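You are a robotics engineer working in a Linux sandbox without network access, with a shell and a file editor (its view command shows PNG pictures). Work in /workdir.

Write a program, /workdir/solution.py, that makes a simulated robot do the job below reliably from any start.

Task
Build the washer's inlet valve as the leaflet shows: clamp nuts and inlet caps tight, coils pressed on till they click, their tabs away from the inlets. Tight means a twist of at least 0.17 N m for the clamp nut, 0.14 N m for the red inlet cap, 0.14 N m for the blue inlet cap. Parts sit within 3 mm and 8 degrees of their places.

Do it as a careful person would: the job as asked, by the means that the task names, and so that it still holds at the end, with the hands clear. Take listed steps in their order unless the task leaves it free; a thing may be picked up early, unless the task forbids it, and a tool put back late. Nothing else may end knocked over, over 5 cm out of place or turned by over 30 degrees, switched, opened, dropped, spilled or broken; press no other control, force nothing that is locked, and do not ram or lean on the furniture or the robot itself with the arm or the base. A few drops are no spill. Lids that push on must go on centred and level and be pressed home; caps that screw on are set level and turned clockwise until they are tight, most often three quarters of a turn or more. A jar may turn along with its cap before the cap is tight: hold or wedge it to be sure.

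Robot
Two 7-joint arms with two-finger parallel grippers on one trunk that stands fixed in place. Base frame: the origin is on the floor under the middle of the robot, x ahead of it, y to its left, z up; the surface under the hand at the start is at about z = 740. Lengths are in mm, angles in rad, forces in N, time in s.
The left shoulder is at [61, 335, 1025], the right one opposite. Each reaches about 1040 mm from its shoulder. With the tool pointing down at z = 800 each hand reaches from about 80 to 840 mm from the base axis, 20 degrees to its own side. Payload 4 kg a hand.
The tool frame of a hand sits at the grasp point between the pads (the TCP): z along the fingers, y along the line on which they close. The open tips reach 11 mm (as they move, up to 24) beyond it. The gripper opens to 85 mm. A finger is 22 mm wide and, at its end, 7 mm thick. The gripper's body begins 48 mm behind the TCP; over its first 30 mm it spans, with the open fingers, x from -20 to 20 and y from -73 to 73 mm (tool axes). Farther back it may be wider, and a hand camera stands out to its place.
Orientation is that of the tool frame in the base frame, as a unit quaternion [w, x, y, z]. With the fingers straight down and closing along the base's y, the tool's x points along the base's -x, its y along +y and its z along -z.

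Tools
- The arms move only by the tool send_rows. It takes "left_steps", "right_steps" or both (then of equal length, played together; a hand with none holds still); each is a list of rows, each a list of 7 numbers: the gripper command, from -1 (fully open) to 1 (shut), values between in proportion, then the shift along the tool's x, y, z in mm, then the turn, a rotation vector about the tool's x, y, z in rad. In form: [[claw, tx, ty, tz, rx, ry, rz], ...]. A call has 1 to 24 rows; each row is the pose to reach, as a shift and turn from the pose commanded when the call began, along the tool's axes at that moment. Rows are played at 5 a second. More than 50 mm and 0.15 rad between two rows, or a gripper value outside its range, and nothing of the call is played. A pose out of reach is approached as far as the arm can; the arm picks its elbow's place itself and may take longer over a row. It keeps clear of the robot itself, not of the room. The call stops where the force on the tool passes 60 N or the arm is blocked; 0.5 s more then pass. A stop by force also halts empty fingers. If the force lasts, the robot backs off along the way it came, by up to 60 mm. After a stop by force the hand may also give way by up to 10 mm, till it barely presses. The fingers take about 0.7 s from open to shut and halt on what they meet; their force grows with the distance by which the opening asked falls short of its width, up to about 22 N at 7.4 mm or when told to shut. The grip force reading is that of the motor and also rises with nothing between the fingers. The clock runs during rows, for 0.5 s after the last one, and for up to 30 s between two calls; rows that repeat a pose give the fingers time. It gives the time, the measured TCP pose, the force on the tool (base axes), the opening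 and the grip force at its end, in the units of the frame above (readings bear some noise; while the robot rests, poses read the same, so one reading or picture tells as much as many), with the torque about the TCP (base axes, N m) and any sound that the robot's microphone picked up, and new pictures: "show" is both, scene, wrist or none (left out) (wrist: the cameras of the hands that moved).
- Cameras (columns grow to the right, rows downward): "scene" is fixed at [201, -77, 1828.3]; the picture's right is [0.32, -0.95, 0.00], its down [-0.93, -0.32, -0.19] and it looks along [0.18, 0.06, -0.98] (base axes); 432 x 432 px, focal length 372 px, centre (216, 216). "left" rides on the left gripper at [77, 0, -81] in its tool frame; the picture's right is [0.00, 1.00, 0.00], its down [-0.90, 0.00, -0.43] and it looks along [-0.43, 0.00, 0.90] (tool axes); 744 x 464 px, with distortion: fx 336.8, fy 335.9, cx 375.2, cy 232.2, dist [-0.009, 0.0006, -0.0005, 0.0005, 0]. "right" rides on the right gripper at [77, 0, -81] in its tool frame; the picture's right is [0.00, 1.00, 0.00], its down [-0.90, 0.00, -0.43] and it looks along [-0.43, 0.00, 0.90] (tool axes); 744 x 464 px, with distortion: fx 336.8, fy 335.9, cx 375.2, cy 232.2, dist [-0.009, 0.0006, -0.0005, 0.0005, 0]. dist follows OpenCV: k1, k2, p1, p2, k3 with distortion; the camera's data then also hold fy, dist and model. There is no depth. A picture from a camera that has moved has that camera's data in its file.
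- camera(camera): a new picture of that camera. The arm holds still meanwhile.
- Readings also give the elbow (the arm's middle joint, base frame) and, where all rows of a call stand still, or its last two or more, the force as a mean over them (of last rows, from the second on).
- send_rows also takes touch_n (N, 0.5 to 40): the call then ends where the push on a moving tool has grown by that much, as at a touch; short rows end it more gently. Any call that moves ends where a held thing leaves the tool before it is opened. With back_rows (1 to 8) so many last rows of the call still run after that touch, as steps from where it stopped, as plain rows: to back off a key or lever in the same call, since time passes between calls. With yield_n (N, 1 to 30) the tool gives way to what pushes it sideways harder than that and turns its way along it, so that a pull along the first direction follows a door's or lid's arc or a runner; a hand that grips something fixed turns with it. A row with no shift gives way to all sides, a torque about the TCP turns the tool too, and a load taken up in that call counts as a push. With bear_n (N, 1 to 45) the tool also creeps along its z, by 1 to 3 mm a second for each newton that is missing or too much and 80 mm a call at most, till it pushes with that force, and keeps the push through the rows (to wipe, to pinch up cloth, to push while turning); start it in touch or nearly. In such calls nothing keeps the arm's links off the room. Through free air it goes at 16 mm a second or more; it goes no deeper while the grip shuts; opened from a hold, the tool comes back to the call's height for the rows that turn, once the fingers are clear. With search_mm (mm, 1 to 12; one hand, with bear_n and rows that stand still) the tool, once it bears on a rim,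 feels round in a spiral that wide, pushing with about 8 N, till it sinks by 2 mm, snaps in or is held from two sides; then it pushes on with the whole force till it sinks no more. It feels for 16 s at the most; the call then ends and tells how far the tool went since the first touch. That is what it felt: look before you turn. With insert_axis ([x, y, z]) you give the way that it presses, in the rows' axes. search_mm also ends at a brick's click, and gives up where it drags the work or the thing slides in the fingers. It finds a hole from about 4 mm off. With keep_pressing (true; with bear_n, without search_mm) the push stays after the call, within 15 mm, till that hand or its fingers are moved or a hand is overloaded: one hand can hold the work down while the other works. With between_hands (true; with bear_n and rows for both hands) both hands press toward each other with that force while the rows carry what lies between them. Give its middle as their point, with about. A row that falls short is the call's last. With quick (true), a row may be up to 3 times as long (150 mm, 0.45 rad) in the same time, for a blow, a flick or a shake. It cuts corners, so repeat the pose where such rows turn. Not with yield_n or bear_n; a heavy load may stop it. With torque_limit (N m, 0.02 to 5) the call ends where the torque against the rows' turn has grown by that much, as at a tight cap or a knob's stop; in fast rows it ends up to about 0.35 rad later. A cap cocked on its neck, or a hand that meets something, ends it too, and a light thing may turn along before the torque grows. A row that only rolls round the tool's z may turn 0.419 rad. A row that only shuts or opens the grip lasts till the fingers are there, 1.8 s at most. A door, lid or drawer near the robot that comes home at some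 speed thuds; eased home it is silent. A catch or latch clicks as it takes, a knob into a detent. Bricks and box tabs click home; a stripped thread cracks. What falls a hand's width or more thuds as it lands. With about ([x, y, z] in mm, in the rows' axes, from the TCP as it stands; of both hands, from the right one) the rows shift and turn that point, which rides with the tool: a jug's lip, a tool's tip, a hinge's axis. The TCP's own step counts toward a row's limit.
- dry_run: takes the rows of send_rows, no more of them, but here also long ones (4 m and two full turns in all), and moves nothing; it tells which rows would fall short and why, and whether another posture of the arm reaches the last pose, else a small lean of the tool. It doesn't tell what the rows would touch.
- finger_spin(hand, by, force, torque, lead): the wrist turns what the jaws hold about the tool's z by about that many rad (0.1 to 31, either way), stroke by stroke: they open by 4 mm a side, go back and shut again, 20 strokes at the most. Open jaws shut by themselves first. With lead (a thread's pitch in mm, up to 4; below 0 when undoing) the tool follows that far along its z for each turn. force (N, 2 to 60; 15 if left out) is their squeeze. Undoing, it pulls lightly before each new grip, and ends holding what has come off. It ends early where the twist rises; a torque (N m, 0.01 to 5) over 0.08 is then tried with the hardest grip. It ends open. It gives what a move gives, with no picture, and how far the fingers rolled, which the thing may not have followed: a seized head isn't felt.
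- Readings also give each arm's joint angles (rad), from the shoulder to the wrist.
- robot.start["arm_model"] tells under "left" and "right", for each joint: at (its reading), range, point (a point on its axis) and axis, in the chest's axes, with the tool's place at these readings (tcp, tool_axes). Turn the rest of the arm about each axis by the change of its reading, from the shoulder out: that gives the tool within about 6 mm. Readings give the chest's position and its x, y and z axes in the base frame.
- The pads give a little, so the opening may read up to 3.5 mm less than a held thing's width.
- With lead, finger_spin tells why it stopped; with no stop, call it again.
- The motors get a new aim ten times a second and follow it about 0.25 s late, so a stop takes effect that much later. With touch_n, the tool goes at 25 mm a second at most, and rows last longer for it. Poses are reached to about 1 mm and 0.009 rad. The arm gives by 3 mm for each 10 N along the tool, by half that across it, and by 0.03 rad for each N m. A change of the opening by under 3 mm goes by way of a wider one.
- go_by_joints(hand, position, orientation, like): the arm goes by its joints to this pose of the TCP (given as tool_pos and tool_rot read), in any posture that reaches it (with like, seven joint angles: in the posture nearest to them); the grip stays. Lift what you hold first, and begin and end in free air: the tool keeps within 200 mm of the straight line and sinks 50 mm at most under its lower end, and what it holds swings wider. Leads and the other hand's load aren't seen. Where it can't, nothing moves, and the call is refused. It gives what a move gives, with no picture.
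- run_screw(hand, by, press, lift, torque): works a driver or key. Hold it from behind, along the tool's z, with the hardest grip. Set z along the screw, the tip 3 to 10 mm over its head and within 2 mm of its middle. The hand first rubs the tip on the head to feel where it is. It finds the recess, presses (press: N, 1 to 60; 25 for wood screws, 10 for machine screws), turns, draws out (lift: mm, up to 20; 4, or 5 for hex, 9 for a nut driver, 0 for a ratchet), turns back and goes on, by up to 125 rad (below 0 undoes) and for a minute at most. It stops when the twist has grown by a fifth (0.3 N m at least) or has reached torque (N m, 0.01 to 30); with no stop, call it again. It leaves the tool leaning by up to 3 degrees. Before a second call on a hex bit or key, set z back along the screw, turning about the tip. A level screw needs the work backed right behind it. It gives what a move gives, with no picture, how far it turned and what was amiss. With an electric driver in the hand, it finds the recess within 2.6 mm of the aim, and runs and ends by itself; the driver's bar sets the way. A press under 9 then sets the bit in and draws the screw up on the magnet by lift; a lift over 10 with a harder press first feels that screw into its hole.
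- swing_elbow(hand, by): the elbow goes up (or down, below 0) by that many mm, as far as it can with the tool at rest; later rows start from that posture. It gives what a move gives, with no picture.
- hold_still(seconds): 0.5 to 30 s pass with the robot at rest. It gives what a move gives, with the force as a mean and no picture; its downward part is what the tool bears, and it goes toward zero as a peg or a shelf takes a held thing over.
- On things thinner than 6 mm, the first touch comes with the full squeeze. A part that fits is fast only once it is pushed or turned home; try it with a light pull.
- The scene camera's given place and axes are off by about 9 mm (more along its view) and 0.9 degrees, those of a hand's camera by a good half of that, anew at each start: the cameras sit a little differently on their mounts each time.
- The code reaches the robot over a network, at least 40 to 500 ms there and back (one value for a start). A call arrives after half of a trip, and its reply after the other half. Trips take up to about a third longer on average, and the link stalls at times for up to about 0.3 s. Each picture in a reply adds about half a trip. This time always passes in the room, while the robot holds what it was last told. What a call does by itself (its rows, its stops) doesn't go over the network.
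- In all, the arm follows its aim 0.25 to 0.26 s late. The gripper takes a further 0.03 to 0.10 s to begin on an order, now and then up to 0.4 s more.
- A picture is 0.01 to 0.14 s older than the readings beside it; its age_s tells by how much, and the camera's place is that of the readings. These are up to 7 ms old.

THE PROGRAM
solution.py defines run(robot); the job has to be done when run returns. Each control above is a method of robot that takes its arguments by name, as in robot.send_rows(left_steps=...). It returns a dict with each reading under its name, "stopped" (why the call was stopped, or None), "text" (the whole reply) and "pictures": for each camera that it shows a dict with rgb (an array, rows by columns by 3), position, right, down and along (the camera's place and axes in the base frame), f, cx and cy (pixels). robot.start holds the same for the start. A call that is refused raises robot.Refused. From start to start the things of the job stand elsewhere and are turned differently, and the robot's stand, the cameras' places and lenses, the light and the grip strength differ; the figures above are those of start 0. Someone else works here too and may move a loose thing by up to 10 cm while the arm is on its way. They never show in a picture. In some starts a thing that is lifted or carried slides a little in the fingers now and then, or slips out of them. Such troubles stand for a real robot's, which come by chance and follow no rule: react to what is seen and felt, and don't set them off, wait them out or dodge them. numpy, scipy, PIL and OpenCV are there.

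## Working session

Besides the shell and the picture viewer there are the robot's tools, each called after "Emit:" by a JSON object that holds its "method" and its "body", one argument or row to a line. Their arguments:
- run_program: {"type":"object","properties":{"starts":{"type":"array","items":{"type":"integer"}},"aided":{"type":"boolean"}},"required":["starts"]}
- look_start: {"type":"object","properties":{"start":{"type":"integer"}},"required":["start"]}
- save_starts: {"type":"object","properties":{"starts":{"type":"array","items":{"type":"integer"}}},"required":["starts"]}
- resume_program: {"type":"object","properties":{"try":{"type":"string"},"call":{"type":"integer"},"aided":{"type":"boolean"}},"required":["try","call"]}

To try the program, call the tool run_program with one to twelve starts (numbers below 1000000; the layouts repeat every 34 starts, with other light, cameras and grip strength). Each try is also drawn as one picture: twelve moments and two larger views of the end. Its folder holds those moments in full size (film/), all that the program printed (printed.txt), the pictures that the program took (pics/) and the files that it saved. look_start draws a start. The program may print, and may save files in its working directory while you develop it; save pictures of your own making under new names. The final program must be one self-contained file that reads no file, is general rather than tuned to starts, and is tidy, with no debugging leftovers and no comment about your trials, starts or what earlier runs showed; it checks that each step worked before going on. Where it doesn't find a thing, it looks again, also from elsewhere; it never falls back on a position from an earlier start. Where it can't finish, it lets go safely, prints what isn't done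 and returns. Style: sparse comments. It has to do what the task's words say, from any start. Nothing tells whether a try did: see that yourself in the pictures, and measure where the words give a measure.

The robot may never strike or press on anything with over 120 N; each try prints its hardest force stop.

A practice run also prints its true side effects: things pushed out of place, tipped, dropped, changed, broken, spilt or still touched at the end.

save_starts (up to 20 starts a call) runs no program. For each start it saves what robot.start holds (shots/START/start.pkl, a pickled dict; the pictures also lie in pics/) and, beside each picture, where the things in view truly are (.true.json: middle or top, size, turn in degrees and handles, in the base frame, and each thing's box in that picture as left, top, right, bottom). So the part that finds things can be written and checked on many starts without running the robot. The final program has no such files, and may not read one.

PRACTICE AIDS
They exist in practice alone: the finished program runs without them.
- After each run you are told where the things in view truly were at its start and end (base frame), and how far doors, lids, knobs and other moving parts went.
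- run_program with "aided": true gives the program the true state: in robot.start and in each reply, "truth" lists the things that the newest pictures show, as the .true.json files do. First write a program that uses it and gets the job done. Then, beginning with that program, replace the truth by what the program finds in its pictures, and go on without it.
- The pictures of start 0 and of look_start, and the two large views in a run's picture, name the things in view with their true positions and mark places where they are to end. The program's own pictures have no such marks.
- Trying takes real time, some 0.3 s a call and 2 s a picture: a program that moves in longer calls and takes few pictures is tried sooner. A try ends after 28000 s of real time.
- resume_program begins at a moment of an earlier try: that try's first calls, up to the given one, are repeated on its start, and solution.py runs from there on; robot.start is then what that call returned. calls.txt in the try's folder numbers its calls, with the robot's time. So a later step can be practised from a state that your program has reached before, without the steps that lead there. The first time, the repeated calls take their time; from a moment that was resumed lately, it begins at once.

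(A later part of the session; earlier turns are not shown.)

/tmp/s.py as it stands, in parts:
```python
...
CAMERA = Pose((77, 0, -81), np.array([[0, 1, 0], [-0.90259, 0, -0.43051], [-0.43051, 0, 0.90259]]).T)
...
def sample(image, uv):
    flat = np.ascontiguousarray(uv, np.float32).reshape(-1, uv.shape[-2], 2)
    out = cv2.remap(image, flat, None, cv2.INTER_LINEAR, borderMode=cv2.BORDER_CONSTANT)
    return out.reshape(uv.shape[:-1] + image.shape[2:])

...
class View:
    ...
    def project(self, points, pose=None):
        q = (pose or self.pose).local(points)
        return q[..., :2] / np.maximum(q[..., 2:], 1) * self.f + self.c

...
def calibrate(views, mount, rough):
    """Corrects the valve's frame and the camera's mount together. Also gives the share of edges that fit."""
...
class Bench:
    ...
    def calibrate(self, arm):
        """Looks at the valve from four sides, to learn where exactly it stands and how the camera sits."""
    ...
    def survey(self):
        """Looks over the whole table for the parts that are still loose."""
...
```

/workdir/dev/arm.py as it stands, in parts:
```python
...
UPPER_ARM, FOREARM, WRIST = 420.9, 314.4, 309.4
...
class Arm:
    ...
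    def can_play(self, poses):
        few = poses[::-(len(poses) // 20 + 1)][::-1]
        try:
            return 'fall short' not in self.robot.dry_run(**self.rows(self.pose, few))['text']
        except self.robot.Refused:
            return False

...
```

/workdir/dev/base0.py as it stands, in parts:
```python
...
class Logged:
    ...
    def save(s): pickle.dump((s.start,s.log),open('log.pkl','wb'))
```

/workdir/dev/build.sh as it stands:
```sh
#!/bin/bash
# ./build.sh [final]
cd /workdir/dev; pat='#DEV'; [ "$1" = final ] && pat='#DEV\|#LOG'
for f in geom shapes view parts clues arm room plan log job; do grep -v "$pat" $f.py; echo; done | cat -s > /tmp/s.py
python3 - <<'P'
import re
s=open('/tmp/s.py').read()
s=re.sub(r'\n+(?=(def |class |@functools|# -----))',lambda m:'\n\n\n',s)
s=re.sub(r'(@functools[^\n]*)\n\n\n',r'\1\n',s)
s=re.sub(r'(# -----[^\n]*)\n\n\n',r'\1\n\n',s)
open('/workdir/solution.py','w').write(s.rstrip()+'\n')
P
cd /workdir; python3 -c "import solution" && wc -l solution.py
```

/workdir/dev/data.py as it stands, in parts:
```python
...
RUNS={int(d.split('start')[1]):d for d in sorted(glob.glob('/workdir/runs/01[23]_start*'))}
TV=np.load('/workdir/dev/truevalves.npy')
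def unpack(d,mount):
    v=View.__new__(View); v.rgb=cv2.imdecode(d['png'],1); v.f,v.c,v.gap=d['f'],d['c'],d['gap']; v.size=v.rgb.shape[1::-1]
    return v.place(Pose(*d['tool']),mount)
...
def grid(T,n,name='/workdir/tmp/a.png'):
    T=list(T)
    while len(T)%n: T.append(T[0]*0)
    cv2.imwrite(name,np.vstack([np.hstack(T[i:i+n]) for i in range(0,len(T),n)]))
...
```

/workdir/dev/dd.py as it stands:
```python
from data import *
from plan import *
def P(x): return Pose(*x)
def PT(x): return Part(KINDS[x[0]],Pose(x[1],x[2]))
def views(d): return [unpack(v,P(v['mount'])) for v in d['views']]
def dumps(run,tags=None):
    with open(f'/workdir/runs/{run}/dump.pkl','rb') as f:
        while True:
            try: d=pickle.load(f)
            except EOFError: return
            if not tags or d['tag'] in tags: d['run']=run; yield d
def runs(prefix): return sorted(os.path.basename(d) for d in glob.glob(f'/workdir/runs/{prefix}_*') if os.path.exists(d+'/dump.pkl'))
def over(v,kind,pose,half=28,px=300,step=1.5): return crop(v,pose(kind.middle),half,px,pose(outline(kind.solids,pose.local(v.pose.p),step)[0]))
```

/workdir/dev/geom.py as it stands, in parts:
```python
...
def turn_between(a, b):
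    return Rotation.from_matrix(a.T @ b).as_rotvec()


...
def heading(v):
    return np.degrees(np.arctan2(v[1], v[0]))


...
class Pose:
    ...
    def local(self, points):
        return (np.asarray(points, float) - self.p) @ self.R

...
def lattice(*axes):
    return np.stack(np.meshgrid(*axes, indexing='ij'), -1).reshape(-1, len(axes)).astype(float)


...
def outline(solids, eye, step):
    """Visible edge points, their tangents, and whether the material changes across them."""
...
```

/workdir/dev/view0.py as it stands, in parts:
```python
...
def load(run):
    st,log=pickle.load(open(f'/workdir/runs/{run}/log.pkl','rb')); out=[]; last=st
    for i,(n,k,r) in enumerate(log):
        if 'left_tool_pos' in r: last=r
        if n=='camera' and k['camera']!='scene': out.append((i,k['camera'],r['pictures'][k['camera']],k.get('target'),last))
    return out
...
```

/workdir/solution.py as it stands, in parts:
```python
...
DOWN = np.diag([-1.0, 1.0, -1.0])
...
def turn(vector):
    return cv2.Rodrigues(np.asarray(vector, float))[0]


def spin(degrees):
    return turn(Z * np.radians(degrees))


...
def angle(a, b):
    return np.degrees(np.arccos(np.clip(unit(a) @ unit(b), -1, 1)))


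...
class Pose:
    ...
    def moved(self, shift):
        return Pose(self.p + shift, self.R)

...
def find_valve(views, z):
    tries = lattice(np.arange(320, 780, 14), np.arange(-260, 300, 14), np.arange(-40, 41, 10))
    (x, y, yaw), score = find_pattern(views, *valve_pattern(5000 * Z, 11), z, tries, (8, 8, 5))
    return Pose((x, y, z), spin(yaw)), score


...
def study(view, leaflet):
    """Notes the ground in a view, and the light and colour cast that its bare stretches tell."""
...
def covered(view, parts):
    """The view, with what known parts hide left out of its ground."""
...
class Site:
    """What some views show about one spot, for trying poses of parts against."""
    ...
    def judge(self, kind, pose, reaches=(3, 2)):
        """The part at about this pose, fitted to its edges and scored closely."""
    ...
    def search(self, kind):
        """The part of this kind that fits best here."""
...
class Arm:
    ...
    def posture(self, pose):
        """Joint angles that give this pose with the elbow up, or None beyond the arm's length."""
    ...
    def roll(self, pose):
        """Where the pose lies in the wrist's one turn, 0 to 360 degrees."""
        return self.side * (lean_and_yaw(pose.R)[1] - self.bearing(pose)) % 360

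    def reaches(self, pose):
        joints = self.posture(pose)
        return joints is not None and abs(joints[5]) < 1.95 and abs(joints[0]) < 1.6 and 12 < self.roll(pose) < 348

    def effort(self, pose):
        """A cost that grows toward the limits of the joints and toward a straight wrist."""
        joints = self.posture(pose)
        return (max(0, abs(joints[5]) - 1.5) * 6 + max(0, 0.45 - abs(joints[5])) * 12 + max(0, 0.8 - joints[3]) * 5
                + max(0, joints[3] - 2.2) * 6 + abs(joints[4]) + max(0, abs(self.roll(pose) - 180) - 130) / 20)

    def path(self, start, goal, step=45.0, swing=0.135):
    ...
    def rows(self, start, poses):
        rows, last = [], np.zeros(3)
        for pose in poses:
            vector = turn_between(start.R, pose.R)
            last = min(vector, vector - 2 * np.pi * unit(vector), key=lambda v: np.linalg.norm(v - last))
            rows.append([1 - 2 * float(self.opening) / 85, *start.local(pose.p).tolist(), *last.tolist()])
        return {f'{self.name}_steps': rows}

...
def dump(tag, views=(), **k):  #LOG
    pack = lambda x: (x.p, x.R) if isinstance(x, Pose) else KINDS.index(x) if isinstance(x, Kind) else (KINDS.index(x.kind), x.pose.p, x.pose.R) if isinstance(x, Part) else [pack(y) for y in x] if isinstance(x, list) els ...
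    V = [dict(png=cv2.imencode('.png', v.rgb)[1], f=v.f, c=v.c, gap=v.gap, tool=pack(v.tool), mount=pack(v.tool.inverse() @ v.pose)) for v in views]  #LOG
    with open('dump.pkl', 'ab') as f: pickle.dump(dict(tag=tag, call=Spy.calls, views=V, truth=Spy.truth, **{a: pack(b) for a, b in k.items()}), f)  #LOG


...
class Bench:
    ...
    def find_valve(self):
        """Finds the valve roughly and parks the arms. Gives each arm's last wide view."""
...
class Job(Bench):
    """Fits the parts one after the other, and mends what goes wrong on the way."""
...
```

View /workdir/tmp/a.png

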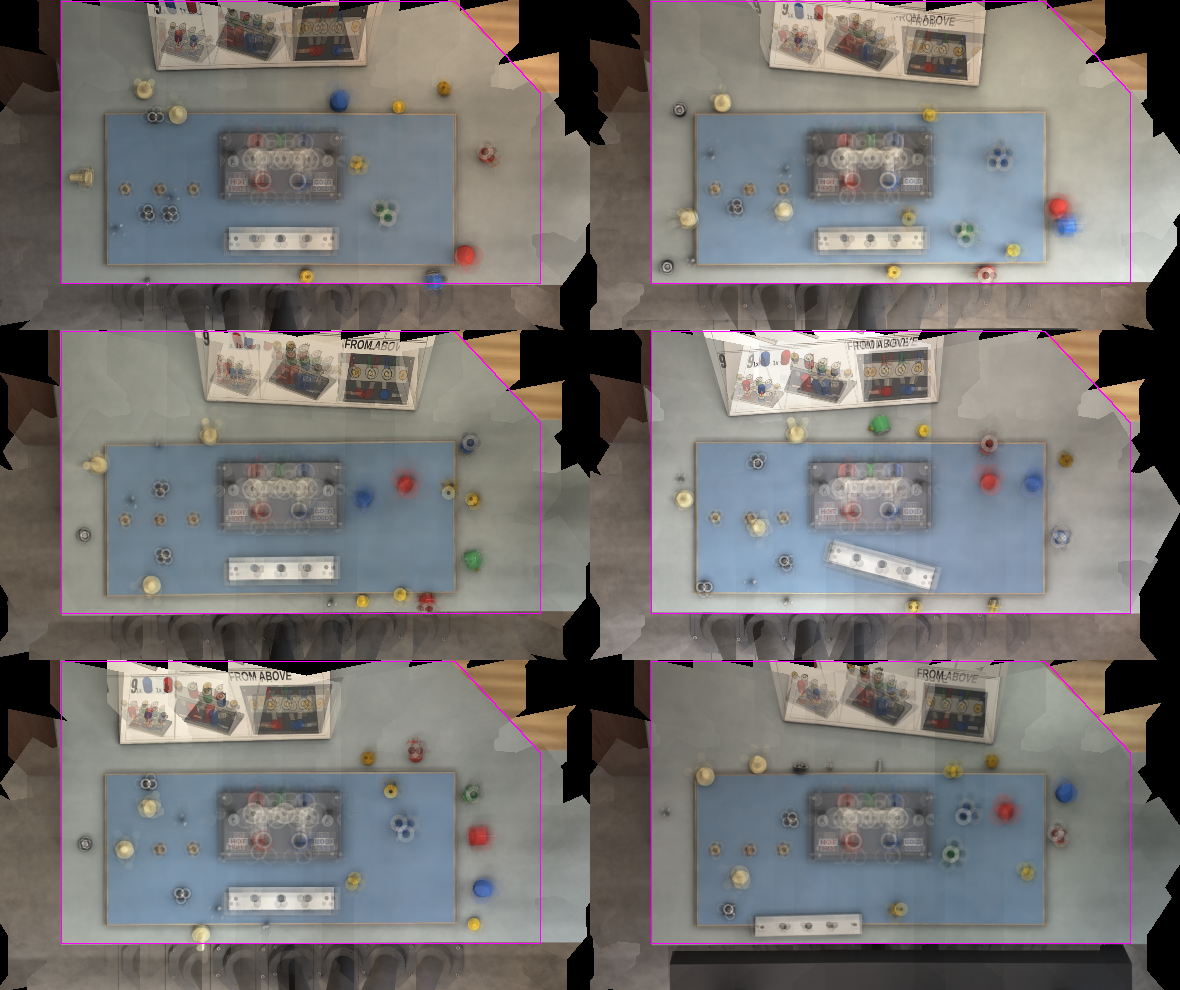

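```bash
cd /workdir/dev && ./build.sh >/dev/null && cat >> ../solution.py <<'E'


def run(robot):
    job=Job(robot); job.find_valve(); rng=np.random.default_rng(int(robot.start['left_tool_pos'][0])); out=[]
    for arm in job.arms:
        n=0
        while n<260:
            near=n%3>0
            p=np.array([rng.uniform(-230,-100 if near else 170),rng.uniform(-450,430),rng.uniform(5,70)])
            az=rng.uniform(-70,70) if near else rng.uniform(0,360); lean=rng.uniform(0,64)
            R=spin(az)@turn(-Y*np.radians(lean))@spin(rng.choice([0,180])+rng.uniform(-25,25))@DOWN if lean>15 else turn(-Y*np.radians(lean))@spin(rng.uniform(0,360))@DOWN
            pose=Pose(p,R)
            if not arm.reaches(pose) or not arm.reaches(pose.moved(80*Z)): continue
            n+=1
            poses=arm.path(arm.pose,pose.moved(120*Z))+arm.path(pose.moved(120*Z),pose,30)
            few=poses[::-(len(poses)//20+1)][::-1]
            try: t=robot.dry_run(**arm.rows(arm.pose,few))['text']
            except robot.Refused as e: t='REFUSED '+str(e)
            out.append(dict(arm=arm.name,p=arm.frame(p),R=arm.frame.R@R,j=arm.posture(pose),roll=arm.roll(pose),eff=arm.effort(pose),n=len(few),text=t,pathok=all(arm.posture(q) is not None for q in poses)))
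    pickle.dump(out,open('dry.pkl','wb'))
E
cat > tq.py <<'E'
from dd import *
M=list(dumps('016_start3',['measure']))
tr=PT(M[-1]['found'])
for d in M[-7:]:
    f=PT(d['found']); V=[covered(study(v,P(d['leaflet'])),[PT(x) for x in d['others']]) for v in views(d)]
    s=Site(V,PT(d['part']).centre); a=s.judge(f.kind,tr.pose); b=s.search(f.kind)
    print(d['call'],len(s.views),'true %.0f %.2f'%(a.score,a.fit),a.centre,'found %.0f %.2f'%(b.score,b.fit),b.centre,'%.0f'%angle(b.pose.axis,tr.pose.axis))
E
python3 tq.py
```

```text
941 4 true 163 0.11 [-220.14 -307.01    1.98] found 462 0.44 [-227.17 -304.22    5.65] 163
967 3 true 267 0.18 [-219.9  -306.65    2.24] found 643 0.45 [-222.91 -304.43    2.66] 1
1079 3 true 759 0.47 [-219.57 -307.14    2.57] found 400 0.30 [-221.12 -307.44    3.04] 174
1084 4 true 550 0.37 [-219.56 -307.1     2.54] found 422 0.33 [-222.2  -306.91    4.4 ] 11
1107 3 true 729 0.45 [-219.58 -306.88    2.57] found 485 0.36 [-223.3  -306.94    4.69] 165
1110 4 true 701 0.41 [-219.57 -306.83    2.58] found 689 0.41 [-220.39 -306.82    2.64] 2
1113 5 true 667 0.38 [-219.55 -306.83    2.62] found 665 0.38 [-219.57 -306.82    2.54] 0
```

Emit:
{"method": "run_program", "body": {
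  "starts": [3,1],
  "aided": true
}}

```text
start 3: the program ran to its end; ended at 152 s after 523 calls; force stops 0; side effects: none; picture: runs/017_start3/film.png
truly, at the start (base frame, mm): rubber diaphragm middle [493.0, 275.0, 758.0], turned 148.0 degrees; steel plunger middle [464.0, 339.0, 764.0], turned -177.0 degrees; plunger guide middle [734.0, 283.0, 762.0], turned -115.0 degrees; rubber diaphragm middle [680.0, 262.0, 758.0], turned 86.0 degrees; steel plunger middle [359.0, 276.0, 752.0], turned 160.0 degrees; plunger guide middle [563.0, 411.0, 752.0], turned -14.0 degrees; rubber diaphragm middle [491.0, 231.0, 758.0], turned -169.0 degrees; steel plunger middle [524.0, 229.0, 764.0], turned -25.0 degrees; plunger guide middle [684.0, 216.0, 774.0], turned 74.0 degrees; retainer plate middle [440.0, 10.0, 758.0], turned -90.0 degrees; filter screen middle [701.0, -225.0, 752.0], turned 159.0 degrees; filter screen middle [588.0, -144.0, 764.0], turned 82.0 degrees; red solenoid coil middle [604.0, -403.0, 753.0], turned 122.0 degrees; green solenoid coil middle [495.0, -194.0, 765.0], turned -30.0 degrees; blue solenoid coil middle [366.0, -301.0, 753.0], turned 98.0 degrees; clamp nut middle [735.0, -316.0, 750.0], turned -4.0 degrees
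truly, at the end (base frame, mm): rubber diaphragm middle [493.0, 275.0, 758.0], turned 148.0 degrees; steel plunger middle [464.0, 339.0, 764.0], turned -177.0 degrees; plunger guide middle [734.0, 283.0, 762.0], turned -115.0 degrees; rubber diaphragm middle [680.0, 262.0, 758.0], turned 86.0 degrees; steel plunger middle [359.0, 276.0, 752.0], turned 160.0 degrees; plunger guide middle [563.0, 411.0, 752.0], turned -14.0 degrees; rubber diaphragm middle [491.0, 231.0, 758.0], turned -169.0 degrees; steel plunger middle [524.0, 229.0, 764.0], turned -25.0 degrees; plunger guide middle [684.0, 216.0, 774.0], turned 74.0 degrees; retainer plate middle [440.0, 10.0, 758.0], turned -90.0 degrees; filter screen middle [701.0, -225.0, 752.0], turned 159.0 degrees; filter screen middle [588.0, -144.0, 764.0], turned 82.0 degrees; red solenoid coil middle [604.0, -403.0, 753.0], turned 122.0 degrees; green solenoid coil middle [495.0, -194.0, 765.0], turned -30.0 degrees; blue solenoid coil middle [366.0, -301.0, 753.0], turned 98.0 degrees; clamp nut middle [735.0, -316.0, 750.0], turned -4.0 degrees

start 1: the program ran to its end; ended at 44 s after 524 calls; force stops 0; side effects: none; picture: runs/017_start1/film.png
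truly, at the start (base frame, mm): rubber diaphragm middle [548.0, 199.0, 752.0], turned 52.0 degrees; steel plunger middle [550.0, 140.0, 752.0], turned -76.0 degrees; plunger guide middle [336.0, 322.0, 774.0], turned -113.0 degrees; rubber diaphragm middle [449.0, 219.0, 758.0], turned -32.0 degrees; steel plunger middle [553.0, 42.0, 744.0], turned 86.0 degrees; plunger guide middle [534.0, 390.0, 774.0], turned -180.0 degrees; rubber diaphragm middle [273.0, 343.0, 758.0], turned -179.0 degrees; steel plunger middle [464.0, 466.0, 752.0], turned 175.0 degrees; plunger guide middle [557.0, 284.0, 762.0], turned 171.0 degrees; retainer plate middle [242.0, 186.0, 752.0], turned -89.0 degrees; filter screen middle [539.0, -104.0, 764.0], turned -120.0 degrees; filter screen middle [345.0, -252.0, 764.0], turned 171.0 degrees; red solenoid coil middle [413.0, -317.0, 753.0], turned 106.0 degrees; green solenoid coil middle [376.0, -99.0, 765.0], turned 51.0 degrees; blue solenoid coil middle [461.0, -136.0, 765.0], turned 175.0 degrees; clamp nut middle [271.0, 10.0, 762.0], turned -94.0 degrees
truly, at the end (base frame, mm): rubber diaphragm middle [548.0, 199.0, 752.0], turned 52.0 degrees; steel plunger middle [550.0, 140.0, 752.0], turned -76.0 degrees; plunger guide middle [336.0, 322.0, 774.0], turned -113.0 degrees; rubber diaphragm middle [449.0, 219.0, 758.0], turned -32.0 degrees; steel plunger middle [553.0, 42.0, 744.0], turned 86.0 degrees; plunger guide middle [534.0, 390.0, 774.0], turned -180.0 degrees; rubber diaphragm middle [273.0, 343.0, 758.0], turned -179.0 degrees; steel plunger middle [464.0, 466.0, 752.0], turned 175.0 degrees; plunger guide middle [557.0, 284.0, 762.0], turned 171.0 degrees; retainer plate middle [242.0, 186.0, 752.0],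 turned -89.0 degrees; filter screen middle [539.0, -104.0, 764.0], turned -120.0 degrees; filter screen middle [345.0, -252.0, 764.0], turned 171.0 degrees; red solenoid coil middle [413.0, -317.0, 753.0], turned 106.0 degrees; green solenoid coil middle [376.0, -99.0, 765.0], turned 51.0 degrees; blue solenoid coil middle [461.0, -136.0, 765.0], turned 175.0 degrees; clamp nut middle [271.0, 10.0, 762.0], turned -94.0 degrees
```

```bash
cd /workdir/dev && cat > tr.py <<'E'
from dd import *
import collections,re
D=[d for s in (3,1) for d in pickle.load(open(f'/workdir/runs/017_start{s}/dry.pkl','rb'))]
c=collections.Counter(re.sub(r'[-\d.]+','#',d['text'])[:230] for d in D)
for k,v in c.most_common(7): print(v,k)
rows=[]
for d in D:
    side=1 if d['arm']=='left' else -1
    w=d['p']-WRIST*d['R'][:,2]; bad='fall short' in d['text'] or 'REFUSED' in d['text']
    last=bad and bool(re.search(r'\b%d\b'%d['n'],d['text']))
    rows.append((w[0],side*w[1],w[2],bad,last,d['pathok'],*d['j'],d['roll'],d['eff']))
rows=np.array(rows,float); np.save('/workdir/tmp/dry.npy',rows)
im=np.full((700,1200,3),255,'uint8')
for r in rows:
    col=(0,0,255) if r[3] and r[5] else (0,170,255) if r[3] else (0,160,0)
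    cv2.circle(im,(int(500-r[1]),int(650-r[0]*.8)),3,col,-1)
for x in range(0,800,100): cv2.line(im,(0,int(650-x*.8)),(1200,int(650-x*.8)),(200,200,200)); cv2.putText(im,str(x),(0,int(650-x*.8)),0,.4,(0,0,0))
for y in range(-600,500,100): cv2.line(im,(500-y,0),(500-y,700),(200,200,200)); cv2.putText(im,str(y),(500-y,690),0,.4,(0,0,0))
cv2.imwrite('/workdir/tmp/a.png',im)
E
python3 tr.py
```

```text
1000 every row is in reach
9 left hand would fall short: row #, #, # (row #: the arm would meet the other arm; short by # mm and # rad; no clear posture reaches the last pose from here; it does with the tool turned by [#, #, #] rad about the base axes)
6 right hand would fall short: row #, #, # (row #: the arm would meet the other arm; short by # mm and # rad; no clear posture reaches the last pose from here; it does with the tool turned by [#, #, #] rad about the base axes)
5 left hand would fall short: row #, # (row #: the arm would meet the other arm; short by # mm and # rad; no clear posture reaches the last pose from here; it does with the tool turned by [#, #, #] rad about the base axes)
4 right hand would fall short: row #, # (row #: the arm would meet the other arm; short by # mm and # rad; no clear posture reaches the last pose from here; it does with the tool turned by [#, #, #] rad about the base axes)
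3 right hand would fall short: row #, #, #, # (row #: the arm would meet the other arm; short by # mm and # rad; no clear posture reaches the last pose from here; it does with the tool turned by [#, #, #] rad about the base axes)
2 left hand would fall short: row # (row #: the arm would meet the robot's body; short by # mm and # rad; another posture of the arm reaches the last pose)
```

View /workdir/tmp/a.png

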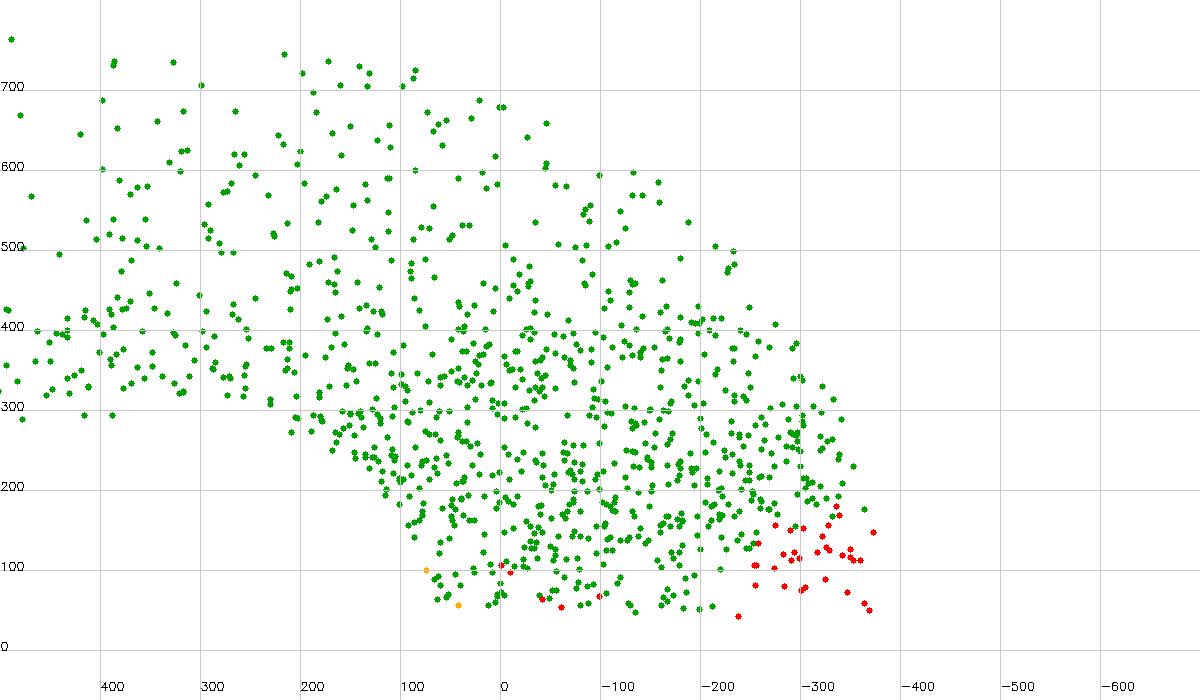

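```bash
cd /workdir/dev && cat > tq.py <<'E'
from dd import *
M=list(dumps('016_start3',['measure']))
tr=PT(M[-1]['found']); T=[]
for d in M[-7:]:
    if d['call'] not in (941,1079): continue
    V=[covered(study(v,P(d['leaflet'])),[PT(x) for x in d['others']]) for v in views(d)]
    s=Site(V,tr.centre)
    for i,v in enumerate(s.views[:3 if d['call']==941 else 2]):
        R=s.cameras[i][0].R; g=lattice(*[np.arange(220)*92/220-46]*2,[0])[:,[1,0,2]]
        uv=np.float32(v.project(s.centre+g@R.T)).reshape(220,220,2); im=sample(v.rgb,uv)[...,::-1].copy()
        cam,f=s.cameras[i]; q=cam.local(tr.pose(outline(tr.kind.solids,tr.pose.local(v.pose.p),2.5)[0])); q=(q[:,:2]/q[:,2:]*f+58)*220/116
        row=[im]+[cv2.resize(cv2.applyColorMap(np.uint8((m+1)*127),cv2.COLORMAP_VIRIDIS),(220,220)) for m in (s.maps[i][BLUE],s.maps[i][STEEL],s.maps[i][SLATE:].max(0))]
        for m in row:
            for u in q: cv2.circle(m,(int(u[0]),int(u[1])),0,(255,0,255),-1)
        T+=row
grid(T,4)
E
python3 tq.py
```

```text
(no output)
```

View /workdir/tmp/a.png

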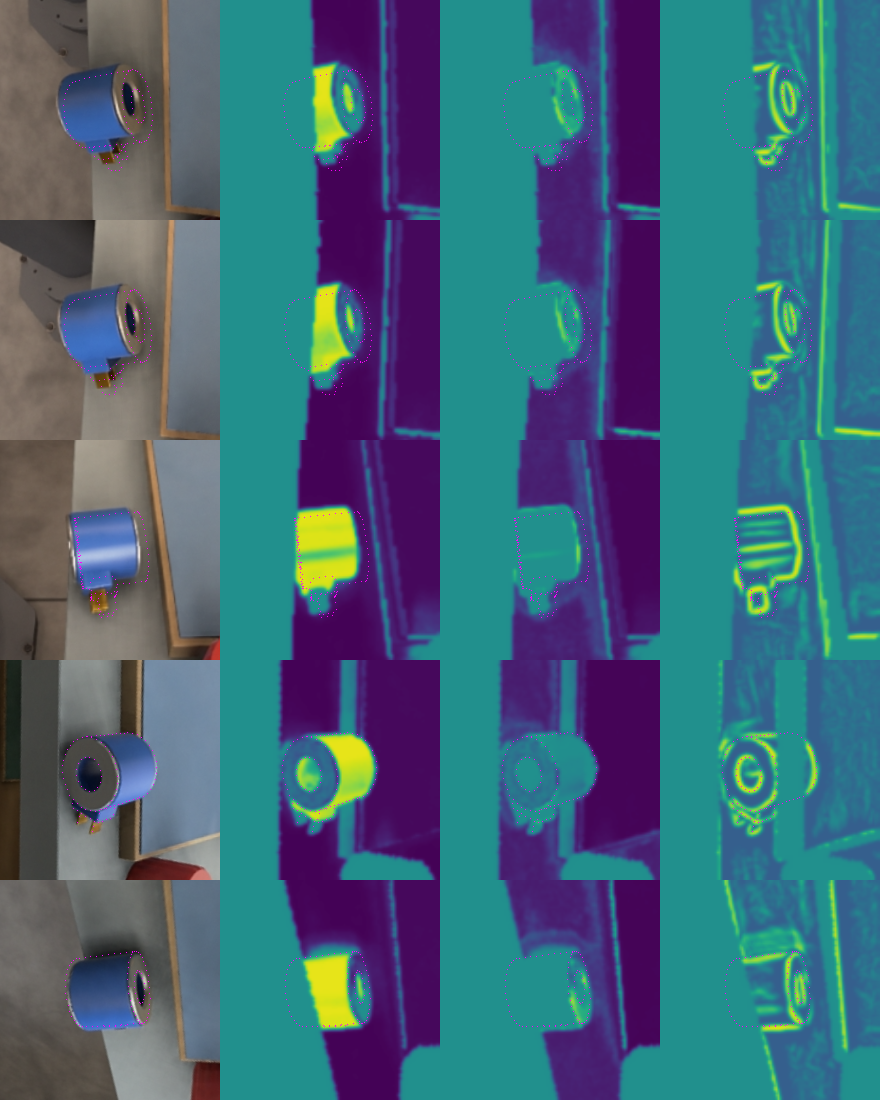

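```bash
cd /workdir/dev && cat > tq.py <<'E'
from dd import *
for r in runs('016'):
    F={}
    for d in dumps(r,['verify']):
        f=P(d['frame']); m=P(d['views'][0]['mount']); F[round(f.p[0],4)]=(f,m)
    s=int(r.split('start')[1])
    print(r[4:],' | '.join('%s yaw %.2f mount %s %s'%(f.p-[*TV[s],752],heading(f.R[:,0]),CAMERA.local(m.p).round(1),np.degrees(turn_between(CAMERA.R,m.R)).round(1)) for f,m in F.values()))
E
python3 tq.py; grep -h calibrate ../runs/016_*/log.txt | awk '{print $NF}' | sort | tr '\n' ' '; cat ../runs/016_*/log.txt | grep ' measure' | grep -v 'T\w*-est \[ \?-\?[0-9]\{2,\}' | python3 -c "
import sys,re,numpy as np
R=[]
for l in sys.stdin:
    a=re.findall(r'\[([^\]]*)\]',l)
    if len(a)==3 and 'coil' not in l and 'plate' not in l: R.append(np.r_[np.array(a[0].split(),float),np.array(a[2].split(),float)])
R=np.array(R); R=R[np.abs(R[:,3:]).max(1)<8]
for lo,hi in ((-500,-300),(-300,-100),(-100,100),(100,300),(300,500)):
    m=(R[:,1]>lo)&(R[:,1]<hi); print(lo,m.sum(),R[m,3:].mean(0).round(1),R[m,3:].std(0).round(1),np.abs(R[m,3:]).max(0))
"
```

```text
start1 [ 0.2   0.04 -0.46] yaw -0.57 mount [3.7 0.4 0.6] [-0.2  0.2  0.4] | [-0.09  0.01  0.3 ] yaw 0.30 mount [-1.9 -0.5 -5.9] [-0.5 -0.   0. ]
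start10 [0.41 0.51 0.83] yaw -0.67 mount [ 7.   2.7 -3.8] [-0.4 -0.8  0.7] | [0.09 0.32 0.56] yaw -0.50 mount [ 1.6 -1.6  3.6] [-0.2 -0.5  0.6]
start11 [-0.12  0.07 -0.47] yaw 0.07 mount [ 8.  -1.8 -0.9] [-0.3  0.1 -0.2] | [-0.21  0.05  0.05] yaw -0.46 mount [-5.2  0.1 -0.8] [-0.4 -0.1 -0.1]
start2 [ 0.05 -0.33  0.36] yaw -0.41 mount [5.6 4.6 2.3] [-0.1  0.   0.3] | [ 0.44 -0.14 -0.45] yaw -0.33 mount [ 2.9 -5.3  2.3] [-0.7 -0.4  0.1]
start3 [ 0.15 -0.02 -0.18] yaw -0.22 mount [-2.  -1.3  4. ] [ 0.4 -0.   0.5] | [-0.11  0.21  0.3 ] yaw 0.43 mount [-2.   1.3  5.5] [-0.4 -0.  -0.4]
start5 [ 0.36  0.41 -0.79] yaw 0.27 mount [-1.1  4.6 -2.1] [-0.1  0.2 -0.1] | [ 0.3   0.14 -0.51] yaw 0.03 mount [-5.2  5.9 -4.3] [-0.2 -0.1  0.2]
start6 [-0.15  0.02  0.39] yaw 0.08 mount [-4.5  0.4 -0.6] [-0.   0.5 -0.1] | [-0.22  0.29 -0.3 ] yaw 0.20 mount [-5.7 -6.9  5.2] [0.1 0.3 0.1]
start7 [-0.14  0.12  0.28] yaw 0.02 mount [ 3.4 -5.  -6.3] [ 0.3 -0.2 -0.1] | [-0.17 -0.12  0.09] yaw -0.10 mount [ 4.6 -0.   0.6] [-0.4 -0.5  0.2]
start8 [-0.05  0.03  0.31] yaw -0.28 mount [  1.6   0.8 -11.4] [-0.4  0.1 -0.1]
start9 [ 0.18  0.23 -0.05] yaw -0.25 mount [-3.5 -2.1  0.7] [-0.6 -0.1  0.2] | [-0.18  0.07  0.29] yaw -0.16 mount [ 2.9 -7.1  7. ] [-0.2  0.2  0.1]
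0.67 0.68 0.70 0.70 0.71 0.73 0.73 0.73 0.74 0.74 0.74 0.75 0.75 0.75 0.75 0.76 0.76 0.76 0.77 0.77 -500 11 [1.  0.1 0.1] [2.5 0.9 0.6] [5.6 1.9 1.1]
-300 25 [-0.1  0.2  0.1] [1.5 0.7 0.7] [3.7 1.7 1.7]
-100 14 [ 0.1 -0.4  0.5] [0.3 1.  0.9] [0.6 2.8 2.2]
100 62 [-0.1  0.1  0.9] [0.7 0.6 0.7] [4.8 2.7 2.4]
300 27 [0.1 0.1 0.7] [0.4 0.5 0.9] [1.3 2.  2.4]
```

```bash
cd /workdir/dev && cat t1.py; cat > tq.py <<'E'
from dd import *
for s in (1,2,4,6,7,8,11,16):
    L=pickle.load(open(RUNS[s]+'/survey.pkl','rb')); o=[]
    for h,d in L.items():
        m=Pose(*d['mount']); f=Pose(*d['frame']); V=[unpack(x,m) for x in d['views']]; t=time.time()
        ch,m2,fit=calibrate(V,m,False); g=f@ch
        o.append('%d views yaw %.2f -> %.2f %s fit %.2f %.0fs'%(len(V),heading(f.R[:,0]),heading(g.R[:,0]),g.p-[*TV[s],752],fit,time.time()-t))
    print(s,' | '.join(o))
print([v.pose.p.round() for v in V])
E
python3 tq.py
```

```text
from data import *
T=[];LF={}
for s in RUNS:
    S=survey(s); V0=[S[h][2][0] for h in S]; V=[v for h in S for v in S[h][2][1:] ]
    t=time.time(); p0,s0=find_leaflet(V0); U=[max(S[h][2][1:5],key=lambda v:v.sees(p0(lattice([0],np.arange(-200,201,20),(0,40,80)))).sum()) for h in S]
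    p,sc=find_leaflet(U); LF[s]=p0
    print(s,p0.p[:2],round(heading(p0.R[:,0]),1),round(s0,2),'|',p.p[:2],round(heading(p.R[:,0]),1),round(sc,2),round(time.time()-t,1))
    v=V0[1]; T.append(crop(v,p0([0,0,30]),260,360,p0(outline(LEAFLET,p0.local(v.pose.p),8)[0]))[90:270])
pickle.dump(LF,open('leaf.pkl','wb'))
grid(T,4)
1 13 views yaw -0.22 -> 0.00 [ 0.   -0.1  -0.23] fit 0.70 1s | 13 views yaw -0.03 -> 0.04 [ 0.09 -0.07  0.34] fit 0.67 1s
2 13 views yaw -0.16 -> 0.02 [ 0.23 -0.22  0.27] fit 0.70 1s | 13 views yaw -0.15 -> -0.00 [-0.14  0.1  -0.19] fit 0.72 1s
4 13 views yaw 0.01 -> 0.03 [-0.   -0.04 -0.1 ] fit 0.72 1s | 13 views yaw 0.20 -> 0.06 [-0.06  0.25 -0.55] fit 0.71 1s
6 13 views yaw 0.08 -> 0.03 [-0.1   0.21  0.14] fit 0.77 1s | 13 views yaw 0.12 -> 0.01 [-0.3   0.03  0.5 ] fit 0.75 1s
7 13 views yaw -0.58 -> -0.07 [-0.16 -0.13  0.05] fit 0.67 1s | 13 views yaw -0.14 -> 0.01 [ 0.08 -0.17 -0.29] fit 0.74 1s
8 13 views yaw -0.16 -> 0.04 [-0.27  0.2   0.11] fit 0.74 1s | 13 views yaw -0.08 -> 0.03 [-0.14  0.42 -0.36] fit 0.73 1s
11 13 views yaw 0.09 -> 0.00 [-0.06  0.07  0.36] fit 0.76 1s | 13 views yaw -0.21 -> -0.02 [0.17 0.12 0.35] fit 0.71 1s
16 13 views yaw -0.20 -> 0.02 [ 0.02 -0.07 -0.63] fit 0.71 1s | 13 views yaw -0.06 -> 0.05 [-0.18  0.07 -0.16] fit 0.76 1s
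[array([-300., -209.,  410.]), array([-69.,  32., 231.]), array([-71., 118., 196.]), array([ 74.,  -8., 232.]), array([  -6., -151.,  191.]), array([ 41.,  30., 229.]), array([-134.,   30.,  228.]), array([-128.,  -97.,  231.]), array([ 40., -97., 230.]), array([  40., -231.,  229.]), array([-131., -227.,  232.]), array([-132., -358.,  229.]), array([  39., -362.,  234.])]
```

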